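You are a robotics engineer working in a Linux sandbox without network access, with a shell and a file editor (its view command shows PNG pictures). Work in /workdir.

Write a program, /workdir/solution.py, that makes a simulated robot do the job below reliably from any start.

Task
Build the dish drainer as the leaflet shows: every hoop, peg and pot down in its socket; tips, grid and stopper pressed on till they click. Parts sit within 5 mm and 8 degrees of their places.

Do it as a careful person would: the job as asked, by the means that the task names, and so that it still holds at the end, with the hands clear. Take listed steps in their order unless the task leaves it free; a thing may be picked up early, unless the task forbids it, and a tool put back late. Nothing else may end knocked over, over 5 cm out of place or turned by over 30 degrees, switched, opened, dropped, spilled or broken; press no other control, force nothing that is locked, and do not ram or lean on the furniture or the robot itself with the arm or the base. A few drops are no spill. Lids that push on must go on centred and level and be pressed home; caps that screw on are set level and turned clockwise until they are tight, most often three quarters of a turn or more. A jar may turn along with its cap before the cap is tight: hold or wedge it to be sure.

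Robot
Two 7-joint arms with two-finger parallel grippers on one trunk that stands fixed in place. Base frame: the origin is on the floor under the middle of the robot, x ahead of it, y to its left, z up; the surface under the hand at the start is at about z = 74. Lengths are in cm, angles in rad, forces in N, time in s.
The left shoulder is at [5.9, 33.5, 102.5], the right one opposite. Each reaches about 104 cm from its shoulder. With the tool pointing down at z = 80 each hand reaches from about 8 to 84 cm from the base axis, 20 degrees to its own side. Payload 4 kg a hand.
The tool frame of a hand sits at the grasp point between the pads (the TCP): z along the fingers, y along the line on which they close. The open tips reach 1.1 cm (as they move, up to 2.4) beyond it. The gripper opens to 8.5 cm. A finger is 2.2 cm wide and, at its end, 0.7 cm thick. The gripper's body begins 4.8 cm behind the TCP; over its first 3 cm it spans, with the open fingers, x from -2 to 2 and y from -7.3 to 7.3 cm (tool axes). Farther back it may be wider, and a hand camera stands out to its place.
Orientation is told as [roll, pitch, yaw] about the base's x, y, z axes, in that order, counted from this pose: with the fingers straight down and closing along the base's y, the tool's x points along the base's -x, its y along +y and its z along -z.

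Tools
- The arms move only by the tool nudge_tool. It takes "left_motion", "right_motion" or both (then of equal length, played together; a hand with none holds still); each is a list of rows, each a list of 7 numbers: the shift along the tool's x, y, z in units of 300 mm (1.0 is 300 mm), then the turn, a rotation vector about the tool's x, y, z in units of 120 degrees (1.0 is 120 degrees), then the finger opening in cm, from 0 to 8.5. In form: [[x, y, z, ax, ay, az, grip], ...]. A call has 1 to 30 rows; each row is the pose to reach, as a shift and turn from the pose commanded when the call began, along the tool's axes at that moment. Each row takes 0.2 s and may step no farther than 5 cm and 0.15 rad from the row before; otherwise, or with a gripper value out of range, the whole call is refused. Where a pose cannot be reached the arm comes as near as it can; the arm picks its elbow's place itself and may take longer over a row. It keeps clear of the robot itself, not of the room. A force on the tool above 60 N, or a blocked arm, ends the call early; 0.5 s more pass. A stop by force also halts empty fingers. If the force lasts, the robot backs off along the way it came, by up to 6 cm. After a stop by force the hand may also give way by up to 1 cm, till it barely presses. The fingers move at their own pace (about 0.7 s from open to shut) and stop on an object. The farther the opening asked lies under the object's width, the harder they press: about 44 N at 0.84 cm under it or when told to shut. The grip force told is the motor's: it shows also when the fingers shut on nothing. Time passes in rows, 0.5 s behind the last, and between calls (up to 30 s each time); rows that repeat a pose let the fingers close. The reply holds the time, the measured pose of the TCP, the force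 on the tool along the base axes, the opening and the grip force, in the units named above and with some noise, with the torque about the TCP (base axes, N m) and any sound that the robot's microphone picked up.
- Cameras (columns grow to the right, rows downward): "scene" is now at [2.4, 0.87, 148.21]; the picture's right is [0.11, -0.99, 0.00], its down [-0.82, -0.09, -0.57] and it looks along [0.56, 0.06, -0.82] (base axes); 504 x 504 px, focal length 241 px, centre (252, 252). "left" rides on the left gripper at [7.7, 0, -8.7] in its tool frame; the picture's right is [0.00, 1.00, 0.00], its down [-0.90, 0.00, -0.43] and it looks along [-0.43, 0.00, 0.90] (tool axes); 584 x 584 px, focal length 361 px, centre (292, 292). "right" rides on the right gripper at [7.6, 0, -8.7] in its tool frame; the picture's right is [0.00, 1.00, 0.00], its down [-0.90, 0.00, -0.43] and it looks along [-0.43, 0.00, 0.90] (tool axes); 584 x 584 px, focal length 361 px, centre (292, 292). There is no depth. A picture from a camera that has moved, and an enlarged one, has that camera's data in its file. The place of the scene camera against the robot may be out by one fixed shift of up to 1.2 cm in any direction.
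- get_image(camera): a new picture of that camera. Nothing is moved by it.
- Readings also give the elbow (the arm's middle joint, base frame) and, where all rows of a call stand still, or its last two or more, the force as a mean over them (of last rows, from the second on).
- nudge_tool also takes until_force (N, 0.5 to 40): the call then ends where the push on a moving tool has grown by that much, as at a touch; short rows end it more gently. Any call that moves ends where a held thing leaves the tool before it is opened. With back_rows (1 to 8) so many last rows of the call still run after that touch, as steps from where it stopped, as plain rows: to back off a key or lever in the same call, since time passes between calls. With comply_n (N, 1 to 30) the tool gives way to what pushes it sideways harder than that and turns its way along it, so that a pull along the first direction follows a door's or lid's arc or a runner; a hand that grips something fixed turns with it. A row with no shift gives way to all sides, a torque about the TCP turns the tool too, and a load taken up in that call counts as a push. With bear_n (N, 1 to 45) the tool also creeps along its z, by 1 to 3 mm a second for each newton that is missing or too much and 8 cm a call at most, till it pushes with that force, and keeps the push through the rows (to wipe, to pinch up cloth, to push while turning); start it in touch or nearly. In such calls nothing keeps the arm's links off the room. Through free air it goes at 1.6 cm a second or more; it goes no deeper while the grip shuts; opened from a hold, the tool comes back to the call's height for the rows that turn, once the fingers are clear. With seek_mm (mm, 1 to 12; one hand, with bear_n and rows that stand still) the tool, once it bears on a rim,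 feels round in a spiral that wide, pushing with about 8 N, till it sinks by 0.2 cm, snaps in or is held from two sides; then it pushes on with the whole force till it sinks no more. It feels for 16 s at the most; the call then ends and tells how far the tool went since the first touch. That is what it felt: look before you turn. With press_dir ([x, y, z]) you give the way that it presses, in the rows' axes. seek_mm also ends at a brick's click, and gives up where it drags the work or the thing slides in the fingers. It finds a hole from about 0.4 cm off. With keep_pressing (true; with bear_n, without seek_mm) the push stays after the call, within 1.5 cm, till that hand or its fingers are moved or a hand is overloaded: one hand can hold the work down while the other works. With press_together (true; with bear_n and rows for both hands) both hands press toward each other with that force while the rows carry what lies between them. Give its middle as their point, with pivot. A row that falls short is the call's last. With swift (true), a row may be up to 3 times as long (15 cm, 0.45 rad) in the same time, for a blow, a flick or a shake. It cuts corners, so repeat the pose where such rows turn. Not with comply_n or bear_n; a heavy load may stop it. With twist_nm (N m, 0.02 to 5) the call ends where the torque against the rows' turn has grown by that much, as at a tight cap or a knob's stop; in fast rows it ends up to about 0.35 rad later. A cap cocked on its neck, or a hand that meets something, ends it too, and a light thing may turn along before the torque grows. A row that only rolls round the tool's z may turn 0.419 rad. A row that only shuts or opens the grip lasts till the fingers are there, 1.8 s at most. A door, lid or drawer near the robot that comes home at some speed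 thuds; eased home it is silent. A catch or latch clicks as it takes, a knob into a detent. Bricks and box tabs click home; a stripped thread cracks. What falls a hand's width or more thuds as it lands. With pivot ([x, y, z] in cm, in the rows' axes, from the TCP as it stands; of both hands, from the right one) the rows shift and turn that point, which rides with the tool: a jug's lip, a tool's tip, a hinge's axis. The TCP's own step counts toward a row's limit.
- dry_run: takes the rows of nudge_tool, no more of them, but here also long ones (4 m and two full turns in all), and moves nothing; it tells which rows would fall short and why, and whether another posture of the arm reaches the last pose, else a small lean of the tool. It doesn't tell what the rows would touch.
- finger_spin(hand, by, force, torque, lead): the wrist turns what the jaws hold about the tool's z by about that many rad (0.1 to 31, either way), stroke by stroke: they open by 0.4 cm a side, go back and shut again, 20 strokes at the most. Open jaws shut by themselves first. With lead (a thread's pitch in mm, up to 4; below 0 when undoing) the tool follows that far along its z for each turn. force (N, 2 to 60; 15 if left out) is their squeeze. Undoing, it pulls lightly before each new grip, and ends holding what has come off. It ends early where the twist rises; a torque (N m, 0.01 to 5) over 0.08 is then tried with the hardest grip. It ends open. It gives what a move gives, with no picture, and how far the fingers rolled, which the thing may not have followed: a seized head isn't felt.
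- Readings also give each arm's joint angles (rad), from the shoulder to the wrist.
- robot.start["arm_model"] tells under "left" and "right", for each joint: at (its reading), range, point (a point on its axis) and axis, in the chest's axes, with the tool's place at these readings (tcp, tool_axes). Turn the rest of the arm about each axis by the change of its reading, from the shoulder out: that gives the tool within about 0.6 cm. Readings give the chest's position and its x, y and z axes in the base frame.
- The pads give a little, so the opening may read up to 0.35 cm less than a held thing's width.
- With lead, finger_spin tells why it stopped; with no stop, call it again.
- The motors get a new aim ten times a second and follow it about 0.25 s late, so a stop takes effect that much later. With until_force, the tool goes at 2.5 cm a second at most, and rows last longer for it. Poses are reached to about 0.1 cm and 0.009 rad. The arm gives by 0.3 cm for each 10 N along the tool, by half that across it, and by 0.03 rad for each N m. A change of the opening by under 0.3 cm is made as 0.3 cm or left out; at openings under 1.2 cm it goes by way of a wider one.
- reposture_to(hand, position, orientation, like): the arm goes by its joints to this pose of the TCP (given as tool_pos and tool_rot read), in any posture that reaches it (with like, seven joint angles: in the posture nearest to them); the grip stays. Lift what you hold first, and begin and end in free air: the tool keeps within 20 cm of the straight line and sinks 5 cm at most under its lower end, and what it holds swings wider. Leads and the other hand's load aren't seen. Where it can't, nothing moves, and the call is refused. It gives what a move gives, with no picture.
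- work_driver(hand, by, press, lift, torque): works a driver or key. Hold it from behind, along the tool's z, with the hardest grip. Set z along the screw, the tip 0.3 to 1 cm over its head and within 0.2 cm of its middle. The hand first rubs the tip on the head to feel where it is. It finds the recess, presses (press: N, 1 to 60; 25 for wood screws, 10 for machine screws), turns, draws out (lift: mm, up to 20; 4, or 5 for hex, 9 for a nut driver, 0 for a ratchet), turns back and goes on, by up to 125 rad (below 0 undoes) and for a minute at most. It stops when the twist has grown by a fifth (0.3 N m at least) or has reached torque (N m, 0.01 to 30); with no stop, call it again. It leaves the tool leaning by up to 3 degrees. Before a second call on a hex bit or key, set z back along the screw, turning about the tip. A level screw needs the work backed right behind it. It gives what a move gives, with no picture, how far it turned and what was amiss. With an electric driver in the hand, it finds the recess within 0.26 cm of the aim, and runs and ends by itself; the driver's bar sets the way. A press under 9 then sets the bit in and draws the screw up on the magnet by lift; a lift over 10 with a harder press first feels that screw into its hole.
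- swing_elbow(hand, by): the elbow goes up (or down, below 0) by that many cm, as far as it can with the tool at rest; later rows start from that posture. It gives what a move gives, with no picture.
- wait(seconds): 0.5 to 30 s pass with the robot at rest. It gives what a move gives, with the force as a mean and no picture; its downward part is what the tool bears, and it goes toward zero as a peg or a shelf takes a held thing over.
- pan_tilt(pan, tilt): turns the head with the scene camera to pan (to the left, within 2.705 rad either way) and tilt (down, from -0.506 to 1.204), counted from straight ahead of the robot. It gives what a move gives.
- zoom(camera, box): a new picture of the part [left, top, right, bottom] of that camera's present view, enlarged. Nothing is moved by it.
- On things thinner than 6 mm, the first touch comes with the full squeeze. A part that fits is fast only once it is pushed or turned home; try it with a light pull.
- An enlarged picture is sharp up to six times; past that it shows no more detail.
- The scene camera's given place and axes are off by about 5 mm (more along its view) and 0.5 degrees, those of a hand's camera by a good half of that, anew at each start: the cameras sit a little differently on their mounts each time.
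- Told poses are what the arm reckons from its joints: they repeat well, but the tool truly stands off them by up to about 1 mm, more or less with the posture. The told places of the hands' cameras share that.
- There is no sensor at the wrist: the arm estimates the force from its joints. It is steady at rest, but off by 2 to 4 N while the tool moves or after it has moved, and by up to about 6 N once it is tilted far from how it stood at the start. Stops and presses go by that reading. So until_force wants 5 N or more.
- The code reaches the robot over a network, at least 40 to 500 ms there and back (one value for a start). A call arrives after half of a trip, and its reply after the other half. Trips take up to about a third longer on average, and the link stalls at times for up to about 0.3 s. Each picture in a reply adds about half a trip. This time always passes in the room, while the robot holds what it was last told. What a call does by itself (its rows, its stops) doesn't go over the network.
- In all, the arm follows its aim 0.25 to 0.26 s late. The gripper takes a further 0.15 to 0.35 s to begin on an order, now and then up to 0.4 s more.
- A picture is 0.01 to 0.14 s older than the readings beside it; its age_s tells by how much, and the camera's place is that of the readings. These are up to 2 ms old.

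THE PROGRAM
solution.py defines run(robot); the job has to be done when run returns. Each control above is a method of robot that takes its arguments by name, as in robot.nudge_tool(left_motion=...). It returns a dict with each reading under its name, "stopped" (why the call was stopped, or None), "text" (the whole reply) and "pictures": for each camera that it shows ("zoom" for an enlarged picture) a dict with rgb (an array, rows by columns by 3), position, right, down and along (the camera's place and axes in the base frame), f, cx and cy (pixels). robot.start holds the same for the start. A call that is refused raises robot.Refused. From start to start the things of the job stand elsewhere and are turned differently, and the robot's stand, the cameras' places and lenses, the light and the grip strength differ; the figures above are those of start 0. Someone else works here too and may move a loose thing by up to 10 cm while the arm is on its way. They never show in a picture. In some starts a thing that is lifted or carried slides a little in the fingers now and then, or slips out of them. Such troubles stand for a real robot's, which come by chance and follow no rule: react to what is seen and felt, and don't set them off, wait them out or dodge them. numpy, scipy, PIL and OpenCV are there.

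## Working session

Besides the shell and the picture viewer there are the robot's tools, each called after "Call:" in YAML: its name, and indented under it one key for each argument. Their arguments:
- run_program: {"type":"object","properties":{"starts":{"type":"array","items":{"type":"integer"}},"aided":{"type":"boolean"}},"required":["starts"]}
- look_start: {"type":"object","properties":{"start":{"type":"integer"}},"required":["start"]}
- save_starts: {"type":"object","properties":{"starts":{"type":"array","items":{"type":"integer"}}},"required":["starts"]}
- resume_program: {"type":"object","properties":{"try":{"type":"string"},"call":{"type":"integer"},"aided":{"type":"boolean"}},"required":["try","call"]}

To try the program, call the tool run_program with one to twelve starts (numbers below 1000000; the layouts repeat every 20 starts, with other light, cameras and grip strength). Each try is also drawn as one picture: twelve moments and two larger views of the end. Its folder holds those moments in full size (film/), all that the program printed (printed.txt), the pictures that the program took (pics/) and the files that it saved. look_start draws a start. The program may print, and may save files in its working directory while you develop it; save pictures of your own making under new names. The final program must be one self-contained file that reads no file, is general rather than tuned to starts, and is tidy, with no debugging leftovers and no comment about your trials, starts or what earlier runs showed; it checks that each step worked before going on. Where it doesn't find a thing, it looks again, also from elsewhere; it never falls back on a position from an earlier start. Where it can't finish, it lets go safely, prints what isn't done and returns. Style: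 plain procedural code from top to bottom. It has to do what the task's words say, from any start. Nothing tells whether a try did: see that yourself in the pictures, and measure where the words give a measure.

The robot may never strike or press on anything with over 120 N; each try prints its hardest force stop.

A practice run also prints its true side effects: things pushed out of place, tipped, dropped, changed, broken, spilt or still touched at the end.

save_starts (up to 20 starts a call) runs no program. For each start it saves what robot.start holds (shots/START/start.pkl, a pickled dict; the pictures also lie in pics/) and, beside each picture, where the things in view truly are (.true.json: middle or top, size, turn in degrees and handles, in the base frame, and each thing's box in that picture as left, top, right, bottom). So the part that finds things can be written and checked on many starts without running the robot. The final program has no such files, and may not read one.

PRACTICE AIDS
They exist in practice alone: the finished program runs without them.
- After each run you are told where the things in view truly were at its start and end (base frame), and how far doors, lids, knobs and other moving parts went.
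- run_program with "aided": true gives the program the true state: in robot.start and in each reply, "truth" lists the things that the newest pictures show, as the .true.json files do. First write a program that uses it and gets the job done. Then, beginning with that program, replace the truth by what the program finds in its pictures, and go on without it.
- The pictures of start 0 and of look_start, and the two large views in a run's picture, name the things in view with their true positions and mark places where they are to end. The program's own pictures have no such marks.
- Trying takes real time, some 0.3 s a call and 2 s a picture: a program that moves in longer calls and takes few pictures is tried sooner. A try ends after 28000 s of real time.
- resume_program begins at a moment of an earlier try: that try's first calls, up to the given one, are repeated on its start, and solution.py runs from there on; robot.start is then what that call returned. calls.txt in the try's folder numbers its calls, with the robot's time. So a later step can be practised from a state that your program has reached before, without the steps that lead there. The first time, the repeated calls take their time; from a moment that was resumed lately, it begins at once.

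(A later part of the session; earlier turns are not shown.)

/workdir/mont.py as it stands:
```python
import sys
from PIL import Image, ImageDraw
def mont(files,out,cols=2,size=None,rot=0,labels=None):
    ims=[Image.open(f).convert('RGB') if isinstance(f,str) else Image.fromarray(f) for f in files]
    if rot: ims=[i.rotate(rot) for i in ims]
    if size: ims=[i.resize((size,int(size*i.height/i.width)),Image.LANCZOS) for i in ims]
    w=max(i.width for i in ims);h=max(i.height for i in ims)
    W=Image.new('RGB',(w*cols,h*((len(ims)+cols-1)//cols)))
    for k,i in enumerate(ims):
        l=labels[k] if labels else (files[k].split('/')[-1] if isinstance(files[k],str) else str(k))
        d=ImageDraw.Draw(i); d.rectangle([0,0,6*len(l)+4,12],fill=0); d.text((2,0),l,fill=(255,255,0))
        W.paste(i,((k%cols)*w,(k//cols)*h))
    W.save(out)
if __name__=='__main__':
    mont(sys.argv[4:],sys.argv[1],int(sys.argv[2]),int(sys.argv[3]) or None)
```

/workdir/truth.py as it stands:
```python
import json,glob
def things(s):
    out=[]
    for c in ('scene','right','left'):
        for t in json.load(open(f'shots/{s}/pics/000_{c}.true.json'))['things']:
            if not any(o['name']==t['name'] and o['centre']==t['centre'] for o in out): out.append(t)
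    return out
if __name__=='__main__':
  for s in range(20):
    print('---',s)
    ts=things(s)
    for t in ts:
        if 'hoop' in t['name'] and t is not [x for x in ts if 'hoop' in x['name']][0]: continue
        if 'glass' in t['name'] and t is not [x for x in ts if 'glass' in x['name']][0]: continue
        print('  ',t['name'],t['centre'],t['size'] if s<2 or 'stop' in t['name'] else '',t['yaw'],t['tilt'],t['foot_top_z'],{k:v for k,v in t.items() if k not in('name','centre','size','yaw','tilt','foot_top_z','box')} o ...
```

```bash
cd /workdir && cat src/parts.py
```

```text
# ---------------------------------------------------------------- finding parts

def ramp(values, zero, one):
    return np.clip((values - zero) / (one - zero), 0, 1)


def colour_map(picture, colour):
    """How much each pixel looks like the colour, judged against the grey of the base."""
    if colour not in picture:
        light, red, yellow = (picture["tone"] - WORLD["grey"][picture["camera"]]).astype(np.float32).transpose(2, 0, 1)
        warmth = (red + yellow) / 0.36
        plain = ramp(red, -0.2, -0.08)
        picture[colour] = {
            "teal": lambda: ramp(red, -0.08, -0.4),
            "orange": lambda: ramp(warmth, 1.7, 2.7),
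            "wood": lambda: ramp(warmth, 0.55, 0.75) * ramp(warmth, 1.7, 1.45) * ramp(light, -0.5, -0.3),
            "black": lambda: plain * ramp(warmth, 0.85, 0.55) * ramp(light, -0.3, -0.65),
            "white": lambda: (plain * ramp(warmth, 0.95, 0.65) * ramp(light, -1.2, -0.7)
                              * ramp(warmth + np.maximum(light, 0), 0.1, 0.3)),
        }[colour]()
    return picture[colour]


def in_sight(camera, points, pack):
    """Which points are not hidden from the camera's place by the solids."""
    lengths = np.linalg.norm(camera - points, axis=1)
    rays = (camera - points) / lengths[:, None]
    middle = points.mean(0)
    spread = np.linalg.norm(points - middle, axis=1).max() + 1.5
    near = distances(pack, np.linspace(middle, camera, int(lengths.mean() / 2) + 2)).min(1) < spread
    along, seen = np.full(len(points), 0.35), np.ones(len(points), bool)
    if near.any():
        pack = [column[near] for column in pack]
        for _ in range(24):
            todo = np.flatnonzero(seen & (along < lengths - 3))
            if not len(todo):
                break
            gaps = distances(pack, points[todo] + along[todo, None] * rays[todo]).min(0)
            seen[todo] = gaps > 0.06
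            along[todo] += np.maximum(gaps, 0.25)
    return seen


def outline(picture, kind, frame, pack):
    """The visible outline of a part: its points, their pixels, their outward normals, and the share they make up."""
    camera = eye(picture)
    starts, ends = [], []
    for cloud in CLOUDS[kind]:
        points = apply(frame, cloud)
        corners = cv2.convexHull(project(picture, points, camera).astype(np.float32), returnPoints=False).ravel()
        starts.append(points[corners])
        ends.append(points[np.roll(corners, -1)])
    firsts = np.cumsum([0] + [len(corners) for corners in starts[:-1]])
    starts, ends = np.concatenate(starts), np.concatenate(ends)
    anchors = project(picture, starts, camera)
    sides = project(picture, ends, camera) - anchors
    normals = unit(sides[:, ::-1] * [1, -1])
    run = np.r_[0, np.cumsum(np.linalg.norm(sides, axis=1))]
    count = 60 + 15 * len(firsts)
    side, share = np.divmod(np.interp((np.arange(count) + 0.5) / count * run[-1], run, np.arange(len(run))), 1)
    side = side.astype(int)
    points = starts[side] + share[:, None] * (ends - starts)[side]
    pixels = project(picture, points, camera)
    depths = (pixels + 1.5 * normals[side]) @ normals.T - (normals * anchors).sum(1)
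    outer = (np.maximum.reduceat(depths, firsts, axis=1) > 0).all(1)
    seen = outer & in_frame(picture, pixels, 5)
    if seen.any():
        seen[seen] = in_sight(camera[:3, 3], points[seen], pack)
    return points[seen], pixels[seen], normals[side][seen], seen.sum() / max(outer.sum(), 1)


def find_edges(picture, colour, pixels, normals, reach, scale):
    """For each pixel, the offset along its normal to the best edge of that colour, and how clear the edge is."""
    step = max(0.5, 0.015 * scale)
    blur = max(1.0, 0.035 * scale) / step
    side = int(np.ceil(max(2.0, 0.1 * scale) / step))
    count = int(np.ceil(max(reach * scale, 1.5) / step)) + 1
    offsets = np.arange(-count - 2 * side, count + 2 * side + 1) * step
    lines = pixels[:, None] + offsets[:, None] * normals[:, None]
    profile = sample(picture["rgb"], lines).astype(np.float32) + 8
    profile = cv2.GaussianBlur(profile / profile.mean(1, keepdims=True), (2 * int(2.5 * blur) + 1, 1), blur)
    slope = np.gradient(profile, axis=1) * 3.5 * blur
    grey = slope.mean(-1)
    strength = np.sqrt(grey ** 2 + 5 * ((slope - grey[..., None]) ** 2).sum(-1))
    strength *= (grey > 0) | (colour != "black")
    likeness = cv2.blur(sample(colour_map(picture, colour), lines), (side | 1, 1))
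    inside, outside = likeness[:, side:-3 * side], likeness[:, 3 * side:-side]
    floor, tolerance = {"white": (0.3, 0.5), "black": (0.0, 0.5)}.get(colour, (0.0, 0.85))
    strength, offsets = strength[:, 2 * side:-2 * side], offsets[2 * side:-2 * side]
    clarity = strength / (strength + 0.15) * (floor + (1 - floor) * inside) * (1 - tolerance * outside)
    before, peak, after = strength[:, :-2], strength[:, 1:-1], strength[:, 2:]
    clarity = clarity[:, 1:-1] * (peak >= before) * (peak >= after)
    best = (clarity * np.exp(-0.7 * (offsets[1:-1] / offsets[-1]) ** 2)).argmax(1)
    at = np.arange(len(best)), best
    return offsets[1:-1][best] + step * vertex(before[at], peak[at], after[at]), clarity[at]


def belief(frame, shifts, turns, axes=np.eye(3), pivot=None):
    """What is known of a pose beforehand: its spreads along and about the axes, turning about the pivot."""
    return frame, np.r_[shifts, turns], axes, frame[:3, 3] if pivot is None else np.asarray(pivot, float)


def blockers(pictures, leave_out=None):
    solids = scene_solids(leave_out)
    return [(picture, packed(solids + picture["arms"])) for picture in pictures]


def fit_part(kind, views, prior, reaches, frame=None):
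    """The pose at which the part's outline lies best on the edges in the pictures."""
    expected, spreads, axes, pivot = prior
    frame = expected if frame is None else frame
    grip = apply(inverse(expected), pivot)
    stiffness = np.kron(np.eye(2), axes.T) / spreads[:, None]
    size = 6 + 2 * len(views)
    for reach in reaches:
        centre = apply(frame, grip)
        rows, misses, weights = [np.zeros((0, size))], [[]], [[]]
        for k, (picture, pack) in enumerate(views):
            points, pixels, normals, share = outline(picture, kind, frame, pack)
            if len(points) < 6:
                continue
            camera = eye(picture)
            local = apply(inverse(camera), points)
            scale = picture["f"] / local[:, 2]
            offsets, clarity = find_edges(picture, COLOUR[kind], pixels, normals, reach, scale.mean())
            ways = np.c_[normals, -(normals * local[:, :2]).sum(1) / local[:, 2]] @ camera[:3, :3].T
            row = np.zeros((len(points), size))
            row[:, :3], row[:, 3:6], row[:, 6 + 2 * k:8 + 2 * k] = ways, np.cross(points - centre, ways), normals
            rows.append(row)
            misses.append(offsets / scale)
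            weights.append(clarity ** 2 * share * 60 / len(points) / (0.03 ** 2 + (0.5 / scale) ** 2))
        rows, misses, weights = np.concatenate(rows), np.concatenate(misses), np.concatenate(weights)
        held = np.diag(np.r_[np.zeros(6), np.full(size - 6, 1 / 0.06 ** 2)])
        held[:6, :6] = stiffness.T @ stiffness
        pull = -held[:, :6] @ np.r_[centre - pivot, turn_vector(frame[:3, :3] @ expected[:3, :3].T)]
        change = np.zeros(size)
        for width in np.geomspace(reach, max(reach / 4, 0.04), 5):
            trust = weights / (1 + ((misses - rows @ change) / width) ** 2) ** 2
            change = np.linalg.solve(rows.T * trust @ rows + held, rows.T @ (trust * misses) + pull)
        rotation = turn(change[3:6]) @ frame[:3, :3]
        frame = pose(centre + change[:3] - rotation @ grip, rotation)
    return frame


def hollowness(kind, views, frame):
    """Above zero if the part's mouth looks darker than its rim, and its other end does not."""
    height, facing, inner, outer = MOUTH[kind]
    angles = np.arange(16) * np.pi / 8
    circle = np.c_[np.cos(angles), np.sin(angles), np.zeros(16)]
    total, weight = 0.0, 0.1
    for sign in (1, -1):
        end = frame @ pose([0, 0, height if sign > 0 else HEIGHT[kind] - height])
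        rim = apply(end, np.linspace(inner - 0.05, outer - 0.05, 4)[:, None, None] * circle)
        hole = apply(end, np.concatenate([circle * inner * 0.3, circle * inner * 0.65]))
        for picture, pack in views:
            camera = eye(picture)[:3, 3]
            squareness = sign * facing * end[:3, 2] @ unit(camera - end[:3, 3])
            if (squareness > 0.15 and in_frame(picture, project(picture, rim)).all()
                    and in_sight(camera, hole, pack).all()):
                edge, middle = (sample(picture["tone"], project(picture, points))[..., 0] for points in (rim, hole))
                contrast = np.median(edge.max(0)) - middle.mean() + middle.std()
                if DEBUG: note("   hollow", kind, round(np.degrees(tilt_of(frame))), sign, round(squareness, 2), round(float(contrast), 2))
                total += sign * squareness * np.clip((contrast - 0.17) / 0.1, -1, 1)
                weight += squareness
    return total / weight


def match(kind, views, frame):
    """How well the pictures bear out the part at this pose (0 to 1), and how many whole outlines that rests on."""
    total, weight = 0.0, 0.0
    for picture, pack in views:
        points, pixels, normals, share = outline(picture, kind, frame, pack)
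        if len(points) >= 6:
            scale = picture["f"] / np.linalg.norm(points.mean(0) - eye(picture)[:3, 3])
            offsets, clarity = find_edges(picture, COLOUR[kind], pixels, normals, 0.22, scale)
            shift = np.linalg.solve(normals.T * clarity @ normals + 0.05 * len(points) * np.eye(2),
                                    normals.T @ (clarity * offsets))
            near = np.exp(-0.5 * (offsets - normals @ shift) ** 2 / ((0.06 * scale) ** 2 + 0.5 ** 2))
            total += share * np.mean(ramp(clarity, 0.08, 0.35) * near)
            weight += share
    return total / (weight + 0.02), weight


def resting(kind, rotation, position, floor):
    """The pose with this rotation, its middle over the position, and its lowest point on the floor."""
    frame = pose(-rotation @ [0, 0, HEIGHT[kind] / 2], rotation)
    return shifted(frame, [position[0], position[1], floor - lowest(kind, frame)])


@functools.lru_cache(None)
def trial_rotations(kind, mode):
    """The turns to try for a part that is "standing", "resting" on something level, or lying "anyhow"."""
    rotations = []
    for tilt in np.radians({"standing": [0], "resting": RESTS[kind], "anyhow": range(0, 181, 15)}[mode]):
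        count = max(round((8 if HEIGHT[kind] < 2 else 24) * np.sin(tilt)), 1)
        rolls = range(0, 180, 15) if "hoop" in kind and (mode == "anyhow" or tilt == 0) else [0]
        rotations += [yawed(2 * np.pi * k / count) @ turn([0, tilt, 0]) @ yawed(np.radians(roll))
                      for k in range(count) for roll in rolls]
    return rotations


def cover(picture, solids):
    """Where the solids show in the picture."""
    mask = np.zeros((picture["size"],) * 2, np.float32)
    view = inverse(eye(picture))
    for frame, half, radius in solids:
        local = apply(view @ frame, surface_points(half + 0.1, radius, max(radius / 2, half.max() / 3)))
        pixels = project(picture, local[local[:, 2] > 1], np.eye(4))
        if len(pixels) > 2:
            cv2.fillConvexPoly(mask, cv2.convexHull(pixels.astype(np.int32)), 1)
    return mask


def colour_volume(pictures, colour, xs, ys, zs):
    """For each place in a block of space, how well the pictures agree that something unknown has the colour."""
    points = np.stack(np.meshgrid(zs, xs, ys, indexing="ij"), -1)[..., [1, 2, 0]].astype(np.float32)
    known = [solid for part in WORLD["parts"] for solid in part_solids(part["kind"], part["pose"])]
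    known += [(frame, half + [0, 1, 1], radius) for frame, half, radius in leaflet_solids()[:1]]
    total, count = np.zeros(points.shape[:3], np.float32), np.full(points.shape[:3], 0.4, np.float32)
    for picture in pictures:
        trust = 0.3 if colour == "white" and picture["camera"] != "scene" else 1.0
        free = trust * (1 - cover(picture, known + picture["arms"]))
        free[[0, -1]] = free[:, [0, -1]] = 0
        both = sample(np.dstack([free * colour_map(picture, colour), free]), project(picture, points))
        total += both[..., 0]
        count += both[..., 1]
    return total / count


@functools.lru_cache(None)
def probe_points(kind):
    """Points within the part, and points a little outside it."""
    pack = packed(part_solids(kind, np.eye(4)))
    points = np.random.default_rng(0).uniform([-4.5, -7, -1.5], [4.5, 7, HEIGHT[kind] + 1.5], (30000, 3))
    depth = distances(pack, points).min(0)
    return points[(depth < -0.25) & (depth > -0.9)][:40], points[(depth > 0.9) & (depth < 1.4)][:60]


def likely_places(kind, mode, pictures, around=None):
    """Yields the poses worth trying at each place where the colours suggest the part, the likeliest place first."""
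    cell, pad, small = 0.5, 20, HEIGHT[kind] < 3
    low, high = ([15, WORLD["ends"][0]], [90, WORLD["ends"][1]]) if around is None else (around - 5, around + 5)
    xs, ys = (np.arange(low[k] - pad * cell, high[k] + pad * cell, cell) for k in (0, 1))
    zs = TABLE + 0.25 + np.arange(0, max(HEIGHT[kind], 5.3 * (not small)) + (5 if mode == "anyhow" else 1.5), cell)
    volume = colour_volume(pictures, COLOUR[kind], xs, ys, zs) ** 2
    grid = level_grid(xs[pad:-pad], ys[pad:-pad], TABLE)
    inner, outer = probe_points(kind)
    frames = [resting(kind, rotation, (0, 0), lift) for rotation in trial_rotations(kind, mode)
              for lift in ((0.4, 1.8) if mode == "anyhow" else (0.4,))]
    maps = []
    for frame in frames:
        shell = apply(frame, outer)
        shell = shell[(shell[:, 2] > 0.4) & (shell[:, 2] < zs[-1] - TABLE)]
        means = [sum(volume[min(k, len(zs) - 1), pad + i:i - pad, pad + j:j - pad]
                     for i, j, k in np.round((points - [0, 0, 0.25]) / cell).astype(int).tolist()) / len(points)
                 for points in (apply(frame, inner), shell)]
        maps.append(means[0] - 0.8 * means[1])
    maps = np.array(maps) * (table_margin(grid) > 0)
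    for ghost in [place for ghost_kind, place in WORLD["ghosts"] if ghost_kind == kind and around is None]:
        maps[:, np.linalg.norm((grid - ghost)[..., :2], axis=-1) < 3] = 0
    while maps.max() > 0.05:
        _, i, j = np.unravel_index(maps.argmax(), maps.shape)
        near = np.linalg.norm(grid - grid[i, j], axis=-1) < (1.6 if small or kind == "peg" else 3.0)
        scores, cells = maps[:, near].max(1), maps[:, near].argmax(1)
        chosen = [n for n in np.argsort(-scores) if small or scores[n] > 0.7 * scores.max()]
        if DEBUG: note("   place", kind, mode, round(float(scores.max()), 2), grid[i, j])
        yield [shifted(frames[n], grid[near][cells[n]]) for n in chosen[:18 if small or mode == "anyhow" else 4]]
        maps[:, near] = 0


def stands_in_holder(kind, frame):
    return ("hoop" in kind or kind == "peg") and tilt_of(frame) < 0.3


def best_of(fits):
    return max(fits, key=lambda fit: fit[0], default=(0.0, None))


def rest_pose(kind, mode, pictures, frames):
    """The best fit among the part's ways of resting that start from these poses, as (score, pose)."""
    middle = middle_of(kind, frames[0])
    views = blockers([picture for picture in pictures if in_frame(picture, project(picture, middle), -20)])
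    fixtures, anyhow = packed(fixture_solids()), mode == "anyhow"
    unsure = {TABLE + BOARD_TOP} if len(WORLD["boards"]) < 2 else set()

    def hovering(frame):
        return 0.0 if stands_in_holder(kind, frame) else distances(fixtures, apply(frame, SURFACE[kind])).min()

    def fitted(frame, rise, lean, reaches, strictness=0.4):
        prior = belief(frame, [2, 2, rise], [lean, lean, 0.5], pivot=middle_of(kind, frame))
        frame = fit_part(kind, views, prior, reaches)
        score, weight = match(kind, views, frame)
        score = score * min(1.0, weight / 0.6) - strictness * ramp(abs(hovering(frame)) - 0.8 * len(unsure), 0.15, 0.9)
        hollow = hollowness(kind, views, frame) if kind in MOUTH and score > 0.2 else 0.0
        if "pot" in kind and hollow + 0.3 * frame[2, 2] < 0:
            frame, hollow = frame @ pose([0, 0, HEIGHT[kind]], FINGERS_DOWN), -hollow
        return score + 0.08 * hollow, frame

    rough = [fitted(frame, *((1.0, 0.2, (1.2, 0.8, 0.5)) if anyhow else (0.4, 0.02, (0.9, 0.5))), 0.0) for frame in frames]
    fits = []
    for score, frame in sorted(rough, key=lambda fit: -fit[0])[:3]:
        tilt = min(np.radians(RESTS[kind]), key=lambda rest: abs(rest - tilt_of(frame)))
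        rotation = turn(unit(np.cross(UP, frame[:3, 2])) * (tilt - tilt_of(frame))) @ frame[:3, :3]
        middle = middle_of(kind, frame)
        floors = set(floor_height(box_round(middle, np.ptp(apply(frame, SURFACE[kind]), axis=0) / 2 + 0.5)))
        for floor in {TABLE + BOARD_TOP} if stands_in_holder(kind, frame) else floors | unsure:
            fits.append(fitted(resting(kind, rotation, middle, floor), 0.02, 0.003, (0.5, 0.3, 0.2)))
        if anyhow or score > 0.15 and (max(floors) > TABLE or unsure) and not stands_in_holder(kind, frame):
            score, frame = fitted(frame, 0.5, 0.6, (0.7, 0.5, 0.3, 0.3), 0.1)
            fits += [(score - 0.12, frame)] * anyhow
            for _ in range(2):
                score, frame = fitted(shifted(frame, -hovering(frame) * UP * (not unsure)), 0.06, 0.1, (0.3, 0.2))
            lean = max(np.abs(np.radians(RESTS[kind]) - tilt_of(frame)).min(), abs(frame[2, 1]) * ("hoop" in kind))
            if lean > (0.2 if kind in ("tip", "stopper") else 0.07):
                fits.append((score - 0.02, frame))
    return best_of([fit for fit in fits if not taken(kind, fit[1])])


def taken(kind, frame):
    """Whether a part at this pose would be inside a known one."""
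    solids = [solid for part in WORLD["parts"] for solid in part_solids(part["kind"], part["pose"])]
    return bool(solids) and np.mean(distances(packed(solids), apply(frame, probe_points(kind)[0])).min(0) < 0) > 0.3


def missing(kind):
    return COUNTS[kind] - sum(part["kind"] == kind for part in WORLD["parts"])


def search(kind, mode, pictures):
    """Adds the missing parts of the kind that the pictures show to the known ones."""
    fits = []
    for frames in itertools.islice(likely_places(kind, mode, pictures), missing(kind) + 5):
        fits.append(rest_pose(kind, mode, pictures, frames))
        if fits[-1][1] is not None: note("  fit", kind, round(fits[-1][0], 2), middle_of(kind, fits[-1][1]), round(np.degrees(tilt_of(fits[-1][1]))))
        if sum(score > SURE[COLOUR[kind]] - 0.05 for score, _ in fits) >= missing(kind):
            break
    for score, frame in sorted(fits, key=lambda fit: -fit[0]):
        if score > SURE[COLOUR[kind]] - 0.23 and missing(kind) and not taken(kind, frame):
            WORLD["parts"].append(dict(kind=kind, pose=frame, place=None, score=score))


def take_stock(pictures):
    """Forgets the loose parts that the pictures do not bear out, and looks for all that are missing."""
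    for part in [part for part in WORLD["parts"] if part["place"] is None]:
        views = blockers(pictures, part)
        frame = fit_part(part["kind"], views, belief(part["pose"], [0.3, 0.3, 0.02], [0.01] * 3), (0.5, 0.3))
        score, weight = match(part["kind"], views, frame)
        if weight > 0.5 and score < 0.35:
            note("  gone", part["kind"], middle_of(part["kind"], frame), round(score, 2))
            forget(part)
    for kind, mode in SEARCH_ORDER:
        if missing(kind):
            search(kind, mode, pictures)
            find_boards()


def seated_parts():
    return [part for part in WORLD["parts"] if part["place"] is not None]


def forget(part):
    WORLD["parts"] = [other for other in WORLD["parts"] if other is not part]


# ---------------------------------------------------------------- table, leaflet and boards

def note_grey(picture):
    """Takes the colour of the base's floor as this camera's grey."""
    floor = level_grid(np.arange(-14.0, 8), np.array([-4.0, -3, 3, 4, 5]), BASE_FLOOR).reshape(-1, 3)
    WORLD["grey"][picture["camera"]] = np.median(sample(picture["tone"], project(picture, apply(WORLD["base"], floor))), 0)


def find_table(pictures):
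    """Maps how far each place is from the table's edge, and from anything that is not bare wood."""
    grid = level_grid(np.arange(0.0, 100), np.arange(-110.0, 110), TABLE)
    wood = np.zeros(grid.shape[:2])
    for picture in pictures:
        pixels = project(picture, grid)
        seen = sample(colour_map(picture, "wood") * (1 - cover(picture, picture["arms"])), pixels)
        wood = np.maximum(wood, seen * in_frame(picture, pixels))
    wood = cv2.morphologyEx((wood > 0.5).astype(np.uint8), cv2.MORPH_OPEN, np.ones((3, 3)))
    _, labels, sizes, _ = cv2.connectedComponentsWithStats(wood)
    top = np.zeros_like(wood)
    large = wood * (sizes[labels, 4] > 0.15 * sizes[1:, 4].max())
    cv2.fillConvexPoly(top, cv2.convexHull(cv2.findNonZero(large)), 1)
    WORLD["table"] = np.dstack([cv2.distanceTransform(np.pad(mask, 1), cv2.DIST_L2, 5)[1:-1, 1:-1]
                                for mask in (top, wood & top)])
    WORLD["ends"] = grid[0, np.flatnonzero(top.mean(0) > 0.3)[[0, -1]], 1]
    note("table ends", WORLD["ends"])


def table_margin(points, layer=0):
    return sample(WORLD["table"], np.asarray(points)[..., 1::-1] + [110.5, 0.5])[..., layer]


def find_leaflet(picture):
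    """The pose of the leaflet's lower edge, from its pale margin against the table and the wall."""
    paleness = picture["tone"] @ np.float32([0.5, -1, -1])
    along = np.linspace(-1, 1, 25)
    edge = np.r_[np.c_[21 * along, 0 * along], np.c_[21.1 + 0 * along, 15 + 14 * along],
                 np.c_[-21.1 + 0 * along, 15 + 14 * along]]
    inwards = np.repeat([[0, 1.0], [-1, 0], [1, 0]], 25, axis=0)
    places = level_grid(WORLD["base"][0, 3] + np.arange(12, 40, 0.6), np.arange(-30, 40, 0.6), TABLE)
    best = (0.08, None)
    for angle in np.arange(-0.4, 0.41, 0.02):
        frame = pose(rotation=yawed(angle)) @ LEAFLET_LEAN
        inner, outer = (sample(paleness, project(picture, places[:, :, None] + apply(
            frame, np.c_[np.zeros(75), edge + depth * inwards]))) for depth in (0.45, -0.9))
        score = np.clip(inner - outer, -0.2, 0.3).mean(-1)
        if score.max() > best[0]:
            best = (score.max(), pose(places.reshape(-1, 3)[score.argmax()], yawed(angle)))
    note("leaflet", best[0], best[1] is not None and (best[1][:2, 3], np.arctan2(best[1][1, 0], best[1][0, 0])))
    return best[1]


def find_boards():
    """Places the two boards under the hoops and pegs that stand in them."""
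    standing = [part for part in WORLD["parts"] if part["place"] is None and stands_in_holder(part["kind"], part["pose"])]
    hoops = [part["pose"] for part in standing if "hoop" in part["kind"]]
    pegs = sorted((part["pose"][:3, 3] for part in standing if part["kind"] == "peg"), key=lambda foot: foot[0])
    if len(hoops) >= 5:
        way = sum(frame[:3, 1] * np.sign(frame[0, 1]) for frame in hoops)
        rotation = yawed(np.arctan2(way[1], way[0]))
        feet = np.array([frame[:3, 3] for frame in hoops]) @ rotation
        middle = rotation @ (feet.min(0) + feet.max(0)) / 2
        WORLD["boards"]["hoops"] = pose([*middle[:2], TABLE], rotation), HOOP_HOLDERS
    if len(pegs) == 3:
        way = unit(pegs[2] - pegs[0])
        middle = np.mean(pegs, 0) - PEG_HOLDERS[1][0] * way
        WORLD["boards"]["pegs"] = pose([*middle[:2], TABLE], yawed(np.arctan2(way[1], way[0]))), PEG_HOLDERS
```

```bash
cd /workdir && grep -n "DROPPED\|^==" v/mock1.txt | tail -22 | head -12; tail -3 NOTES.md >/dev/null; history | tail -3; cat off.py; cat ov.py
```

```text
884:== ('tip', 2) 1 838.5
889:== ('cutlery pot', 0) 0 839.3
910:== ('cutlery pot', 0) 1 869.0
941:== ('cutlery pot', 0) 2 904.0
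946:== ('grid', 0) 0 904.8
976:== ('grid', 0) 1 934.6
981:== ('brush pot', 0) 0 935.4
1008:== ('brush pot', 0) 1 959.8
1032:== ('low hoop', 2) 0 965.2
1041:== ('low hoop', 2) 1 974.5
1050:== ('low hoop', 2) 2 983.8
1059:== ('low hoop', 2) 3 993.1
import os,pickle,glob,sys,time
os.environ['OFFLINE']='1'
for f in 'head motion shapes sight parts plan job debug'.split():
    if os.path.exists(f'/workdir/src/{f}.py'): exec(compile(open(f'/workdir/src/{f}.py').read(),f'/workdir/src/{f}.py','exec'))
from mont import mont
import truth
def fake(s):
    class R: start=pickle.load(open(f'shots/{s%20}/start.pkl','rb'))
    take_over(R); set_up_cameras(); return R
def load(f):
    p=pickle.load(open(f,'rb'))
    r,g,b=np.log(cv2.GaussianBlur(p['rgb'].astype(np.float32),(0,0),0.8)+8).transpose(2,0,1); p['tone']=np.dstack([(r+g+b)/3,r-g,g-b])
    if 'arms' not in p: p['arms']=[x for h in SIDE for x in robot_solids(h,p['tools'][h],p['openings'][h],high_elbow(h,apply(p['tools'][h],[0,0,-WRIST])))[:-1 if h==p['camera'] else None]]
    return p
def pics(run):
    out={}
    for l in open(f'{run}/log.txt'):
        if l.startswith('PIC'):
            _,n,name=l.split(); out.setdefault(name,[]).append(f'{run}/p{int(n):03d}.pkl')
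    return out
def survey_run(s):
    run=glob.glob(f'runs/00[789]_start{20+s}')[0]; fake(s)
    base,mount=pickle.load(open(run+'/calib.pkl','rb')); WORLD['mount']=mount; WORLD['base']=base
    P=pics(run); T=[]
    for n,fs in P.items():
        for f in fs:
            for t in pickle.load(open(f,'rb'))['truth'] or []:
                if not any(o['name']==t['name'] and np.allclose(o['centre'],t['centre'],atol=0.5) for o in T): T.append(t)
    return P,T
NAMES={'drain stopper':'stopper','glass peg':'peg','peg tip':'tip','cutlery grid':'grid'}
def kind_of(t): return NAMES.get(t['name'],t['name'])
def true_pose(t):
    return pose([*t['centre'][:2],t['centre'][2]-t['size'][2]/2],yawed(np.radians(t['yaw'])))
def draw_solids(p,solids,im):
    for F,h,r in solids:
        a=np.arange(24)*np.pi/12; ring=np.c_[np.sign(np.cos(a+.01))*h[0]+r*np.cos(a),np.sign(np.sin(a+.01))*h[1]+r*np.sin(a)]
        pts=np.r_[np.c_[ring,np.full(24,h[2])],np.c_[ring,np.full(24,-h[2])]]
        u=project(p,apply(F,pts)); cv2.polylines(im,[cv2.convexHull(((u-.5)*16).astype(np.int32))],True,(0,255,0),1,cv2.LINE_AA,4)
def bright(p,g=.6): return np.clip(255*(p['rgb']/255)**g,0,255).astype(np.uint8)

def draw_part(p,kind,F,im,col=(255,0,255)):
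    pts,u,n,sh=outline(p,kind,F,packed(p['arms']))
    for x in u: cv2.circle(im,tuple(((x-.5)*16).astype(int).tolist()),12,col,-1,cv2.LINE_AA,4)
def prepare(s):
    P,T=survey_run(s)
    for n in ('scene_base','cal_left0','cal_right0'): note_grey(load(P[n][0]))
    return P,T
"""python3 ov.py RUN n1 n2 ... [-r raw] : pictures with the program's belief (as of the NEXT picture if n is negative) drawn in"""
exec(open('off.py').read())
def restore(run,n):
    p=load(f'{run}/p{n:03d}.pkl'); w=p['world']; WORLD.update({k:w[k] for k in ('base','mount','grey','boards','leaflet','parts')}); return p
if __name__=='__main__':
    run=glob.glob('runs/'+sys.argv[1])[0]; fake(int(run.split('start')[1])); ims=[]
    for a in sys.argv[2:]:
        if a=='-r': continue
        p=restore(run,int(a)); im=bright(p,.7).copy()
        if '-r' not in sys.argv:
            for q in WORLD['parts']: draw_part(p,q['kind'],q['pose'],im)
        cv2.putText(im,a,(5,25),0,.9,(255,255,0),2); ims.append(cv2.resize(im,(584,584)))
    c=3 if len(ims)>4 else 2 if len(ims)==4 else len(ims); ims+=[ims[0]*0]*(-len(ims)%c)
    big=np.vstack([np.hstack(ims[i:i+c]) for i in range(0,len(ims),c)])
    cv2.imwrite('v/m.png',big[...,::-1])
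```

Call:
run_program:
  starts: [5]
  aided: true

```text
start 5: the program ran to its end; ended at 657 s after 458 calls; force stops 0; side effects: none; picture: runs/016_start5/film.png
truly, at the start (base frame, cm): drainer base middle [61.7, 9.1, 75.3], turned -96.0 degrees; tall hoop middle [51.0, 49.4, 80.6], turned -89.0 degrees; tall hoop middle [66.0, 49.7, 80.6], turned -89.0 degrees; tall hoop middle [51.1, 41.9, 80.6], turned -89.0 degrees; low hoop middle [66.1, 42.2, 78.9], turned -89.0 degrees; low hoop middle [51.3, 34.4, 78.9], turned -89.0 degrees; low hoop middle [66.3, 34.7, 78.9], turned -89.0 degrees; glass peg middle [46.7, -24.7, 80.2], turned -87.0 degrees; glass peg middle [52.8, -24.4, 80.2], turned -87.0 degrees; glass peg middle [59.0, -24.0, 80.2], turned -87.0 degrees; cutlery pot middle [69.9, -34.0, 79.7], turned 142.0 degrees; brush pot middle [66.0, -17.3, 78.1], turned 115.0 degrees; peg tip middle [47.6, -12.9, 75.7], turned 84.0 degrees; peg tip middle [44.2, -17.8, 75.7], turned -120.0 degrees; peg tip middle [76.6, -13.1, 74.9], turned 98.0 degrees; cutlery grid middle [56.0, -37.2, 75.2], turned -111.0 degrees
truly, at the end (base frame, cm): drainer base middle [61.7, 9.1, 75.3], turned -96.0 degrees; tall hoop middle [66.4, 15.4, 80.5], turned -96.0 degrees; tall hoop middle [66.8, 18.9, 80.5], turned -96.0 degrees; tall hoop middle [67.2, 22.4, 80.5], turned -96.0 degrees; low hoop middle [65.4, 5.0, 78.8], turned -96.0 degrees; low hoop middle [65.7, 8.5, 78.8], turned -96.0 degrees; low hoop middle [66.1, 11.9, 78.8], turned -96.0 degrees; glass peg middle [53.7, 7.4, 80.1], turned -55.0 degrees; glass peg middle [54.5, 14.9, 80.1], turned -43.0 degrees; glass peg middle [55.2, 22.3, 80.1], turned -39.0 degrees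; cutlery pot middle [67.3, -3.4, 79.6], turned 174.0 degrees; brush pot middle [59.4, -2.4, 78.0], turned 104.0 degrees; peg tip middle [55.2, 22.3, 85.6], turned 124.0 degrees; peg tip middle [54.5, 14.9, 85.6], turned -149.0 degrees; peg tip middle [53.7, 7.4, 85.6], turned -30.0 degrees; cutlery grid middle [67.3, -3.4, 84.3], turned -8.0 degrees
```

```bash
cd /workdir && python3 sm.py 016; grep -h "table ends\|calibration\|leaflet\|^base" runs/016_start5/log.txt | cut -c1-220; grep -h "elbow" runs/016_start5/log.txt | cut -c1-160 | head -20; grep -c elbow runs/016_start5/log.txt
```

```text
016_start5 OK 655.8 138 pictures 
    tip2: det det i
base [0.09, 0.42] 18
table ends [-82. 106.]
leaflet 0.28393322 (array([78.4,  3. ]), np.float64(0.04000000000000037))
calibration 13 0.27 {'scene': [-0.49, 0.09, -0.02, 8.31, 3.68, 8.37, -0.11, 0.48, -0.04], 'left': [0.09, 0.21, -0.02, -0.06, 5.27, -2.06, 0.11, -0.03, -0.02], 'right': [-0.13, -0.15, 0.2, 0.9, -0.25, -2.55, -0.1, 0.02, -
leaflet 0.2850178 (array([79.18,  3.6 ]), np.float64(0.04000000000000037))
  elbow left [-4.31 -9.86  2.19] [-1.61 -4.65  0.51] 1.8 [ 0.   -0.01  0.  ] 
  elbow right [-7.84 -6.02  1.63] [-3.76 -3.31  0.53] 1.7 [-0.04 -0.03 -0.06] 
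  elbow right [-6.27 -9.12  2.62] [-2.28 -3.67  0.51] 1.6 [ 0.01 -0.02 -0.01] 
  elbow right [ -0.66 -24.1   12.97] [-0.13 -2.18  0.03] 3.8 [ 0.   -0.03 -0.01] 
  elbow right [ 4.46 11.25  3.17] [2.08 4.45 0.64] 1.8 [ 0.01 -0.01 -0.03] 
  elbow right [ 0.08 10.46  2.15] [0.19 4.86 0.54] 1.5 [ 0.1   0.03 -0.01] 
6
```

```bash
cd /workdir && grep -h "^==\|held\|correction\|inserted\|clicked\|checked\|^way\|carrier\|pressed\|final\|missed\|LOST\|hunt" runs/016_start5/log.txt | cut -c1-130 | grep -v "^==.* 1 " | head -130
```

```text
== ('stopper', 0) 0 82.7
way ('right', False, 0.0, 'lean', array([0., 0.]), 'to', 0)
  held stopper [0.54, 0.34, 0.49] [ 0.04  0.08 -0.01] 0.01 
  correction [-0.05  0.05  0.01] 0.006
  inserted stopper left 0.53
  clicked True -0.18
checked ('stopper', 0) 0.94 2.0 rise -0.07 
== ('tall hoop', 0) 0 126.8
way ('left', False, 0.6, 'lean', array([0., 0.]), 'to', 0)
  held tall hoop [0.89, 0.85, 0.78] [ 0.05 -0.02  0.01] 0.0 T [ 0.09 -0.06 -0.02] tilt 0/0
  correction [ 0.05 -0.01 -0.01] 0.002
  inserted tall hoop left 0.06
  clicked False 0.06
checked ('tall hoop', 0) 0.92 1.77 rise 0.01 T [ 0.04 -0.08 -0.05] tilt 0/0
== ('tall hoop', 1) 0 153.6
way ('left', False, 0.4, 'lean', array([0., 0.]), 'to', 0)
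  held tall hoop [0.84, 0.79, 0.74] [0.01 0.06 0.  ] 0.01 T [ 0.11 -0.07 -0.01] tilt 1/1
  correction [-0.   -0.02 -0.  ] 0.007
  inserted tall hoop left 0.01
  clicked False 0.01
checked ('tall hoop', 1) 0.93 1.77 rise -0.01 T [ 0.05 -0.08 -0.07] tilt 0/0
== ('tall hoop', 2) 0 176.5
way ('left', False, 0.5, 'lean', array([0., 0.]), 'to', 0)
  held tall hoop [0.87, 0.83, 0.77] [-0.11  0.02 -0.  ] 0.01 T [ 0.08 -0.09 -0.04] tilt 1/0
  correction [-0.05  0.01  0.  ] 0.007
  inserted tall hoop left 0.01
  clicked False 0.01
checked ('tall hoop', 2) 0.93 1.76 rise 0.02 T [ 0.1  -0.06 -0.04] tilt 0/0
== ('low hoop', 0) 0 201.0
way ('left', False, 2.3, 'lean', array([0., 0.]), 'to', 0)
  held low hoop [0.87, 0.85, 0.78] [-0.07 -0.03 -0.26] 0.01 T [-0.02 -0.08  0.11] tilt 0/0
  correction [0.01 0.02 0.26] 0.007
  inserted low hoop left 1.21
  clicked False 1.21
checked ('low hoop', 0) 0.91 1.8 rise -0.12 T [ 0.01 -0.05 -0.14] tilt 0/0
== ('low hoop', 1) 0 221.5
way ('left', False, 0.5, 'lean', array([0., 0.]), 'to', 0)
  held low hoop [0.9, 0.85, 0.8] [-0.03 -0.02 -0.03] 0.01 T [ 0.02 -0.12 -0.1 ] tilt 1/0
  correction [ 0.04 -0.    0.03] 0.006
  inserted low hoop left 0.01
  clicked False 0.01
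checked ('low hoop', 1) 0.92 1.67 rise -0.06 T [ 0.06 -0.13 -0.07] tilt 0/0
== ('low hoop', 2) 0 244.9
way ('left', False, 0.6, 'lean', array([10., 10.]), 'to', 0)
  held low hoop [0.85, 0.82, 0.75] [-0.13 -0.04  0.03] 0.01 T [ 0.02 -0.15 -0.03] tilt 1/0
  correction [-0.02  0.05 -0.03] 0.009
  inserted low hoop left 0.01
  clicked False 0.01
checked ('low hoop', 2) 0.92 1.72 rise -0.08 T [-0.01 -0.11 -0.1 ] tilt 0/0
== ('peg', 0) 0 269.8
way ('right', False, 1.3, 'lean', array([30., 30.]), 'to', 0)
  held peg [0.7, 0.65, 0.61] [ 0.13 -0.01 -0.03] 0.02 T [0.03 0.02 0.03] tilt 1/1
  correction [-0.09 -0.09  0.02] 0.022
  inserted peg left -0.02
  clicked False -0.02
checked ('peg', 0) 0.84 1.7 rise -0.18 T [ 0.11 -0.07 -0.18] tilt 1/1
== ('peg', 1) 0 299.9
way ('right', False, 0.6, 'lean', array([20., 20.]), 'to', 0)
  held peg [0.78, 0.75, 0.68] [ 0.16  0.01 -0.  ] 0.02 T [-0.07  0.01  0.09] tilt 0/1
  correction [-0.07  0.12  0.  ] 0.005
  inserted peg left 0.03
  clicked False 0.03
checked ('peg', 1) 0.93 1.59 rise 0.07 T [ 0.03 -0.13  0.07] tilt 0/0
== ('peg', 2) 0 324.0
way ('right', False, 0.2, 'lean', array([0., 0.]), 'to', 0)
  held peg [0.78, 0.7, 0.66] [0.01 0.01 0.01] 0.01 T [-0.06 -0.02  0.04] tilt 0/1
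  correction [-0.05  0.06 -0.01] 0.007
  inserted peg left 0.03
  clicked False 0.03
checked ('peg', 2) 0.95 1.53 rise 0.08 T [ 0.05 -0.07  0.08] tilt 0/0
== ('tip', 0) 0 347.1
way ('left', False, 1.5, 'lean', array([0., 1.]), 'to', 1)
  carrier [0.9  1.43] T [ 0.05 -0.12 -0.  ] tilt 0/0
  held tip [0.93, 0.89, 0.84] [ 0.01 -0.   -0.04] 0.01 T [ 0.05 -0.02  0.06] tilt 1/1
  correction [-0.09  0.14  0.21] 0.015
  inserted tip left 0.55
  clicked True -0.03
checked ('tip', 0) 0.94 2.0 rise 0.02 T [ 0.13 -0.01  0.05] tilt 1/0
== ('tip', 1) 0 392.5
way ('right', False, 2.0, 'lean', array([10., 10.]), 'to', 0)
  carrier [0.9  1.36] T [ 0.07 -0.11  0.  ] tilt 0/0
  held tip [0.86, 0.82, 0.76] [-0.09  0.07  0.04] 0.02 T [-0.02 -0.07  0.07] tilt 1/1
  correction [-0.21 -0.01 -0.11] 0.008
  inserted tip left 0.61
  clicked True 0.05
checked ('tip', 1) 0.94 2.0 rise 0.06 T [ 0.04 -0.12  0.1 ] tilt 1/0
== ('tip', 2) 0 435.0
way ('right', True, 6.2, 'lean', array([50., 25.]), 'to', 105)
way ('right', True, 2.4, 'lean', array([ 0., 60.]), 'to', 30)
== ('tip', 2) 2 496.3
way ('right', False, 1.6, 'lean', array([10., 10.]), 'to', 0)
  carrier [0.93 1.68] T [ 0.08 -0.08  0.  ] tilt 0/0
  held tip [0.6, 0.59, 0.53] [ 0.24 -0.02 -0.1 ] 0.01 T [ 0.12 -0.07 -0.01] tilt 1/2
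  correction [-0.16  0.11  0.04] 0.014
  inserted tip left 0.56
  clicked True -0.07
== ('tip', 2) 3 547.1
checked ('tip', 2) 0.95 2.0 rise 0.06 T [ 0.1  -0.08  0.11] tilt 0/0
== ('cutlery pot', 0) 0 547.1
way ('right', False, 0.5, 'lean', array([10., 10.]), 'to', 0)
  held cutlery pot [0.77, 0.74, 0.69] [-0.02  0.09 -0.03] 0.01 T [-0.06 -0.08 -0.08] tilt 0/0
  correction [0.03 0.07 0.03] 0.003
  inserted cutlery pot left -0.04
  clicked False -0.04
checked ('cutlery pot', 0) 0.84 1.39 rise -0.08 T [-0.1  -0.08 -0.08] tilt 0/0
== ('grid', 0) 0 580.4
way ('right', False, 1.0, 'lean', array([ 5., 10.]), 'to', 0)
  carrier [0.79 0.52] T [-0.09 -0.05 -0.  ] tilt 0/0
  held grid [0.57, 0.55, 0.47] [ 0.03  0.08 -0.18] 0.03 T [-0.26  0.22 -0.19] tilt 2/2
  correction [0.23 0.02 0.26] 0.028
  inserted grid left 0.14
  clicked True -0.11
checked ('grid', 0) 0.88 2.0 rise -0.1 T [ 0.01 -0.02 -0.13] tilt 2/0
== ('brush pot', 0) 0 619.9
way ('right', False, 0.1, 'lean', array([0., 0.]), 'to', 0)
  held brush pot [0.71, 0.67, 0.62] [-0.04  0.09 -0.06] 0.01 T [ 0.02  0.03 -0.06] tilt 0/0
  correction [-0.09  0.03  0.06] 0.006
  inserted brush pot left -0.05
  clicked False -0.05
checked ('brush pot', 0) 0.86 1.21 rise -0.09 T [-0.   -0.12 -0.09] tilt 1/0
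  final ('stopper', 0) 0.84 1.0
  final ('tall hoop', 0) 0.72 0.81
  final ('tall hoop', 1) 0.76 0.82
  final ('tall hoop', 2) 0.78 0.81
  final ('low hoop', 0) 0.85 0.82
  final ('low hoop', 1) 0.84 0.72
  final ('low hoop', 2) 0.85 0.84
  final ('peg', 0) 0.86 0.59
  final ('peg', 1) 0.9 0.59
  final ('peg', 2) 0.91 0.58
```

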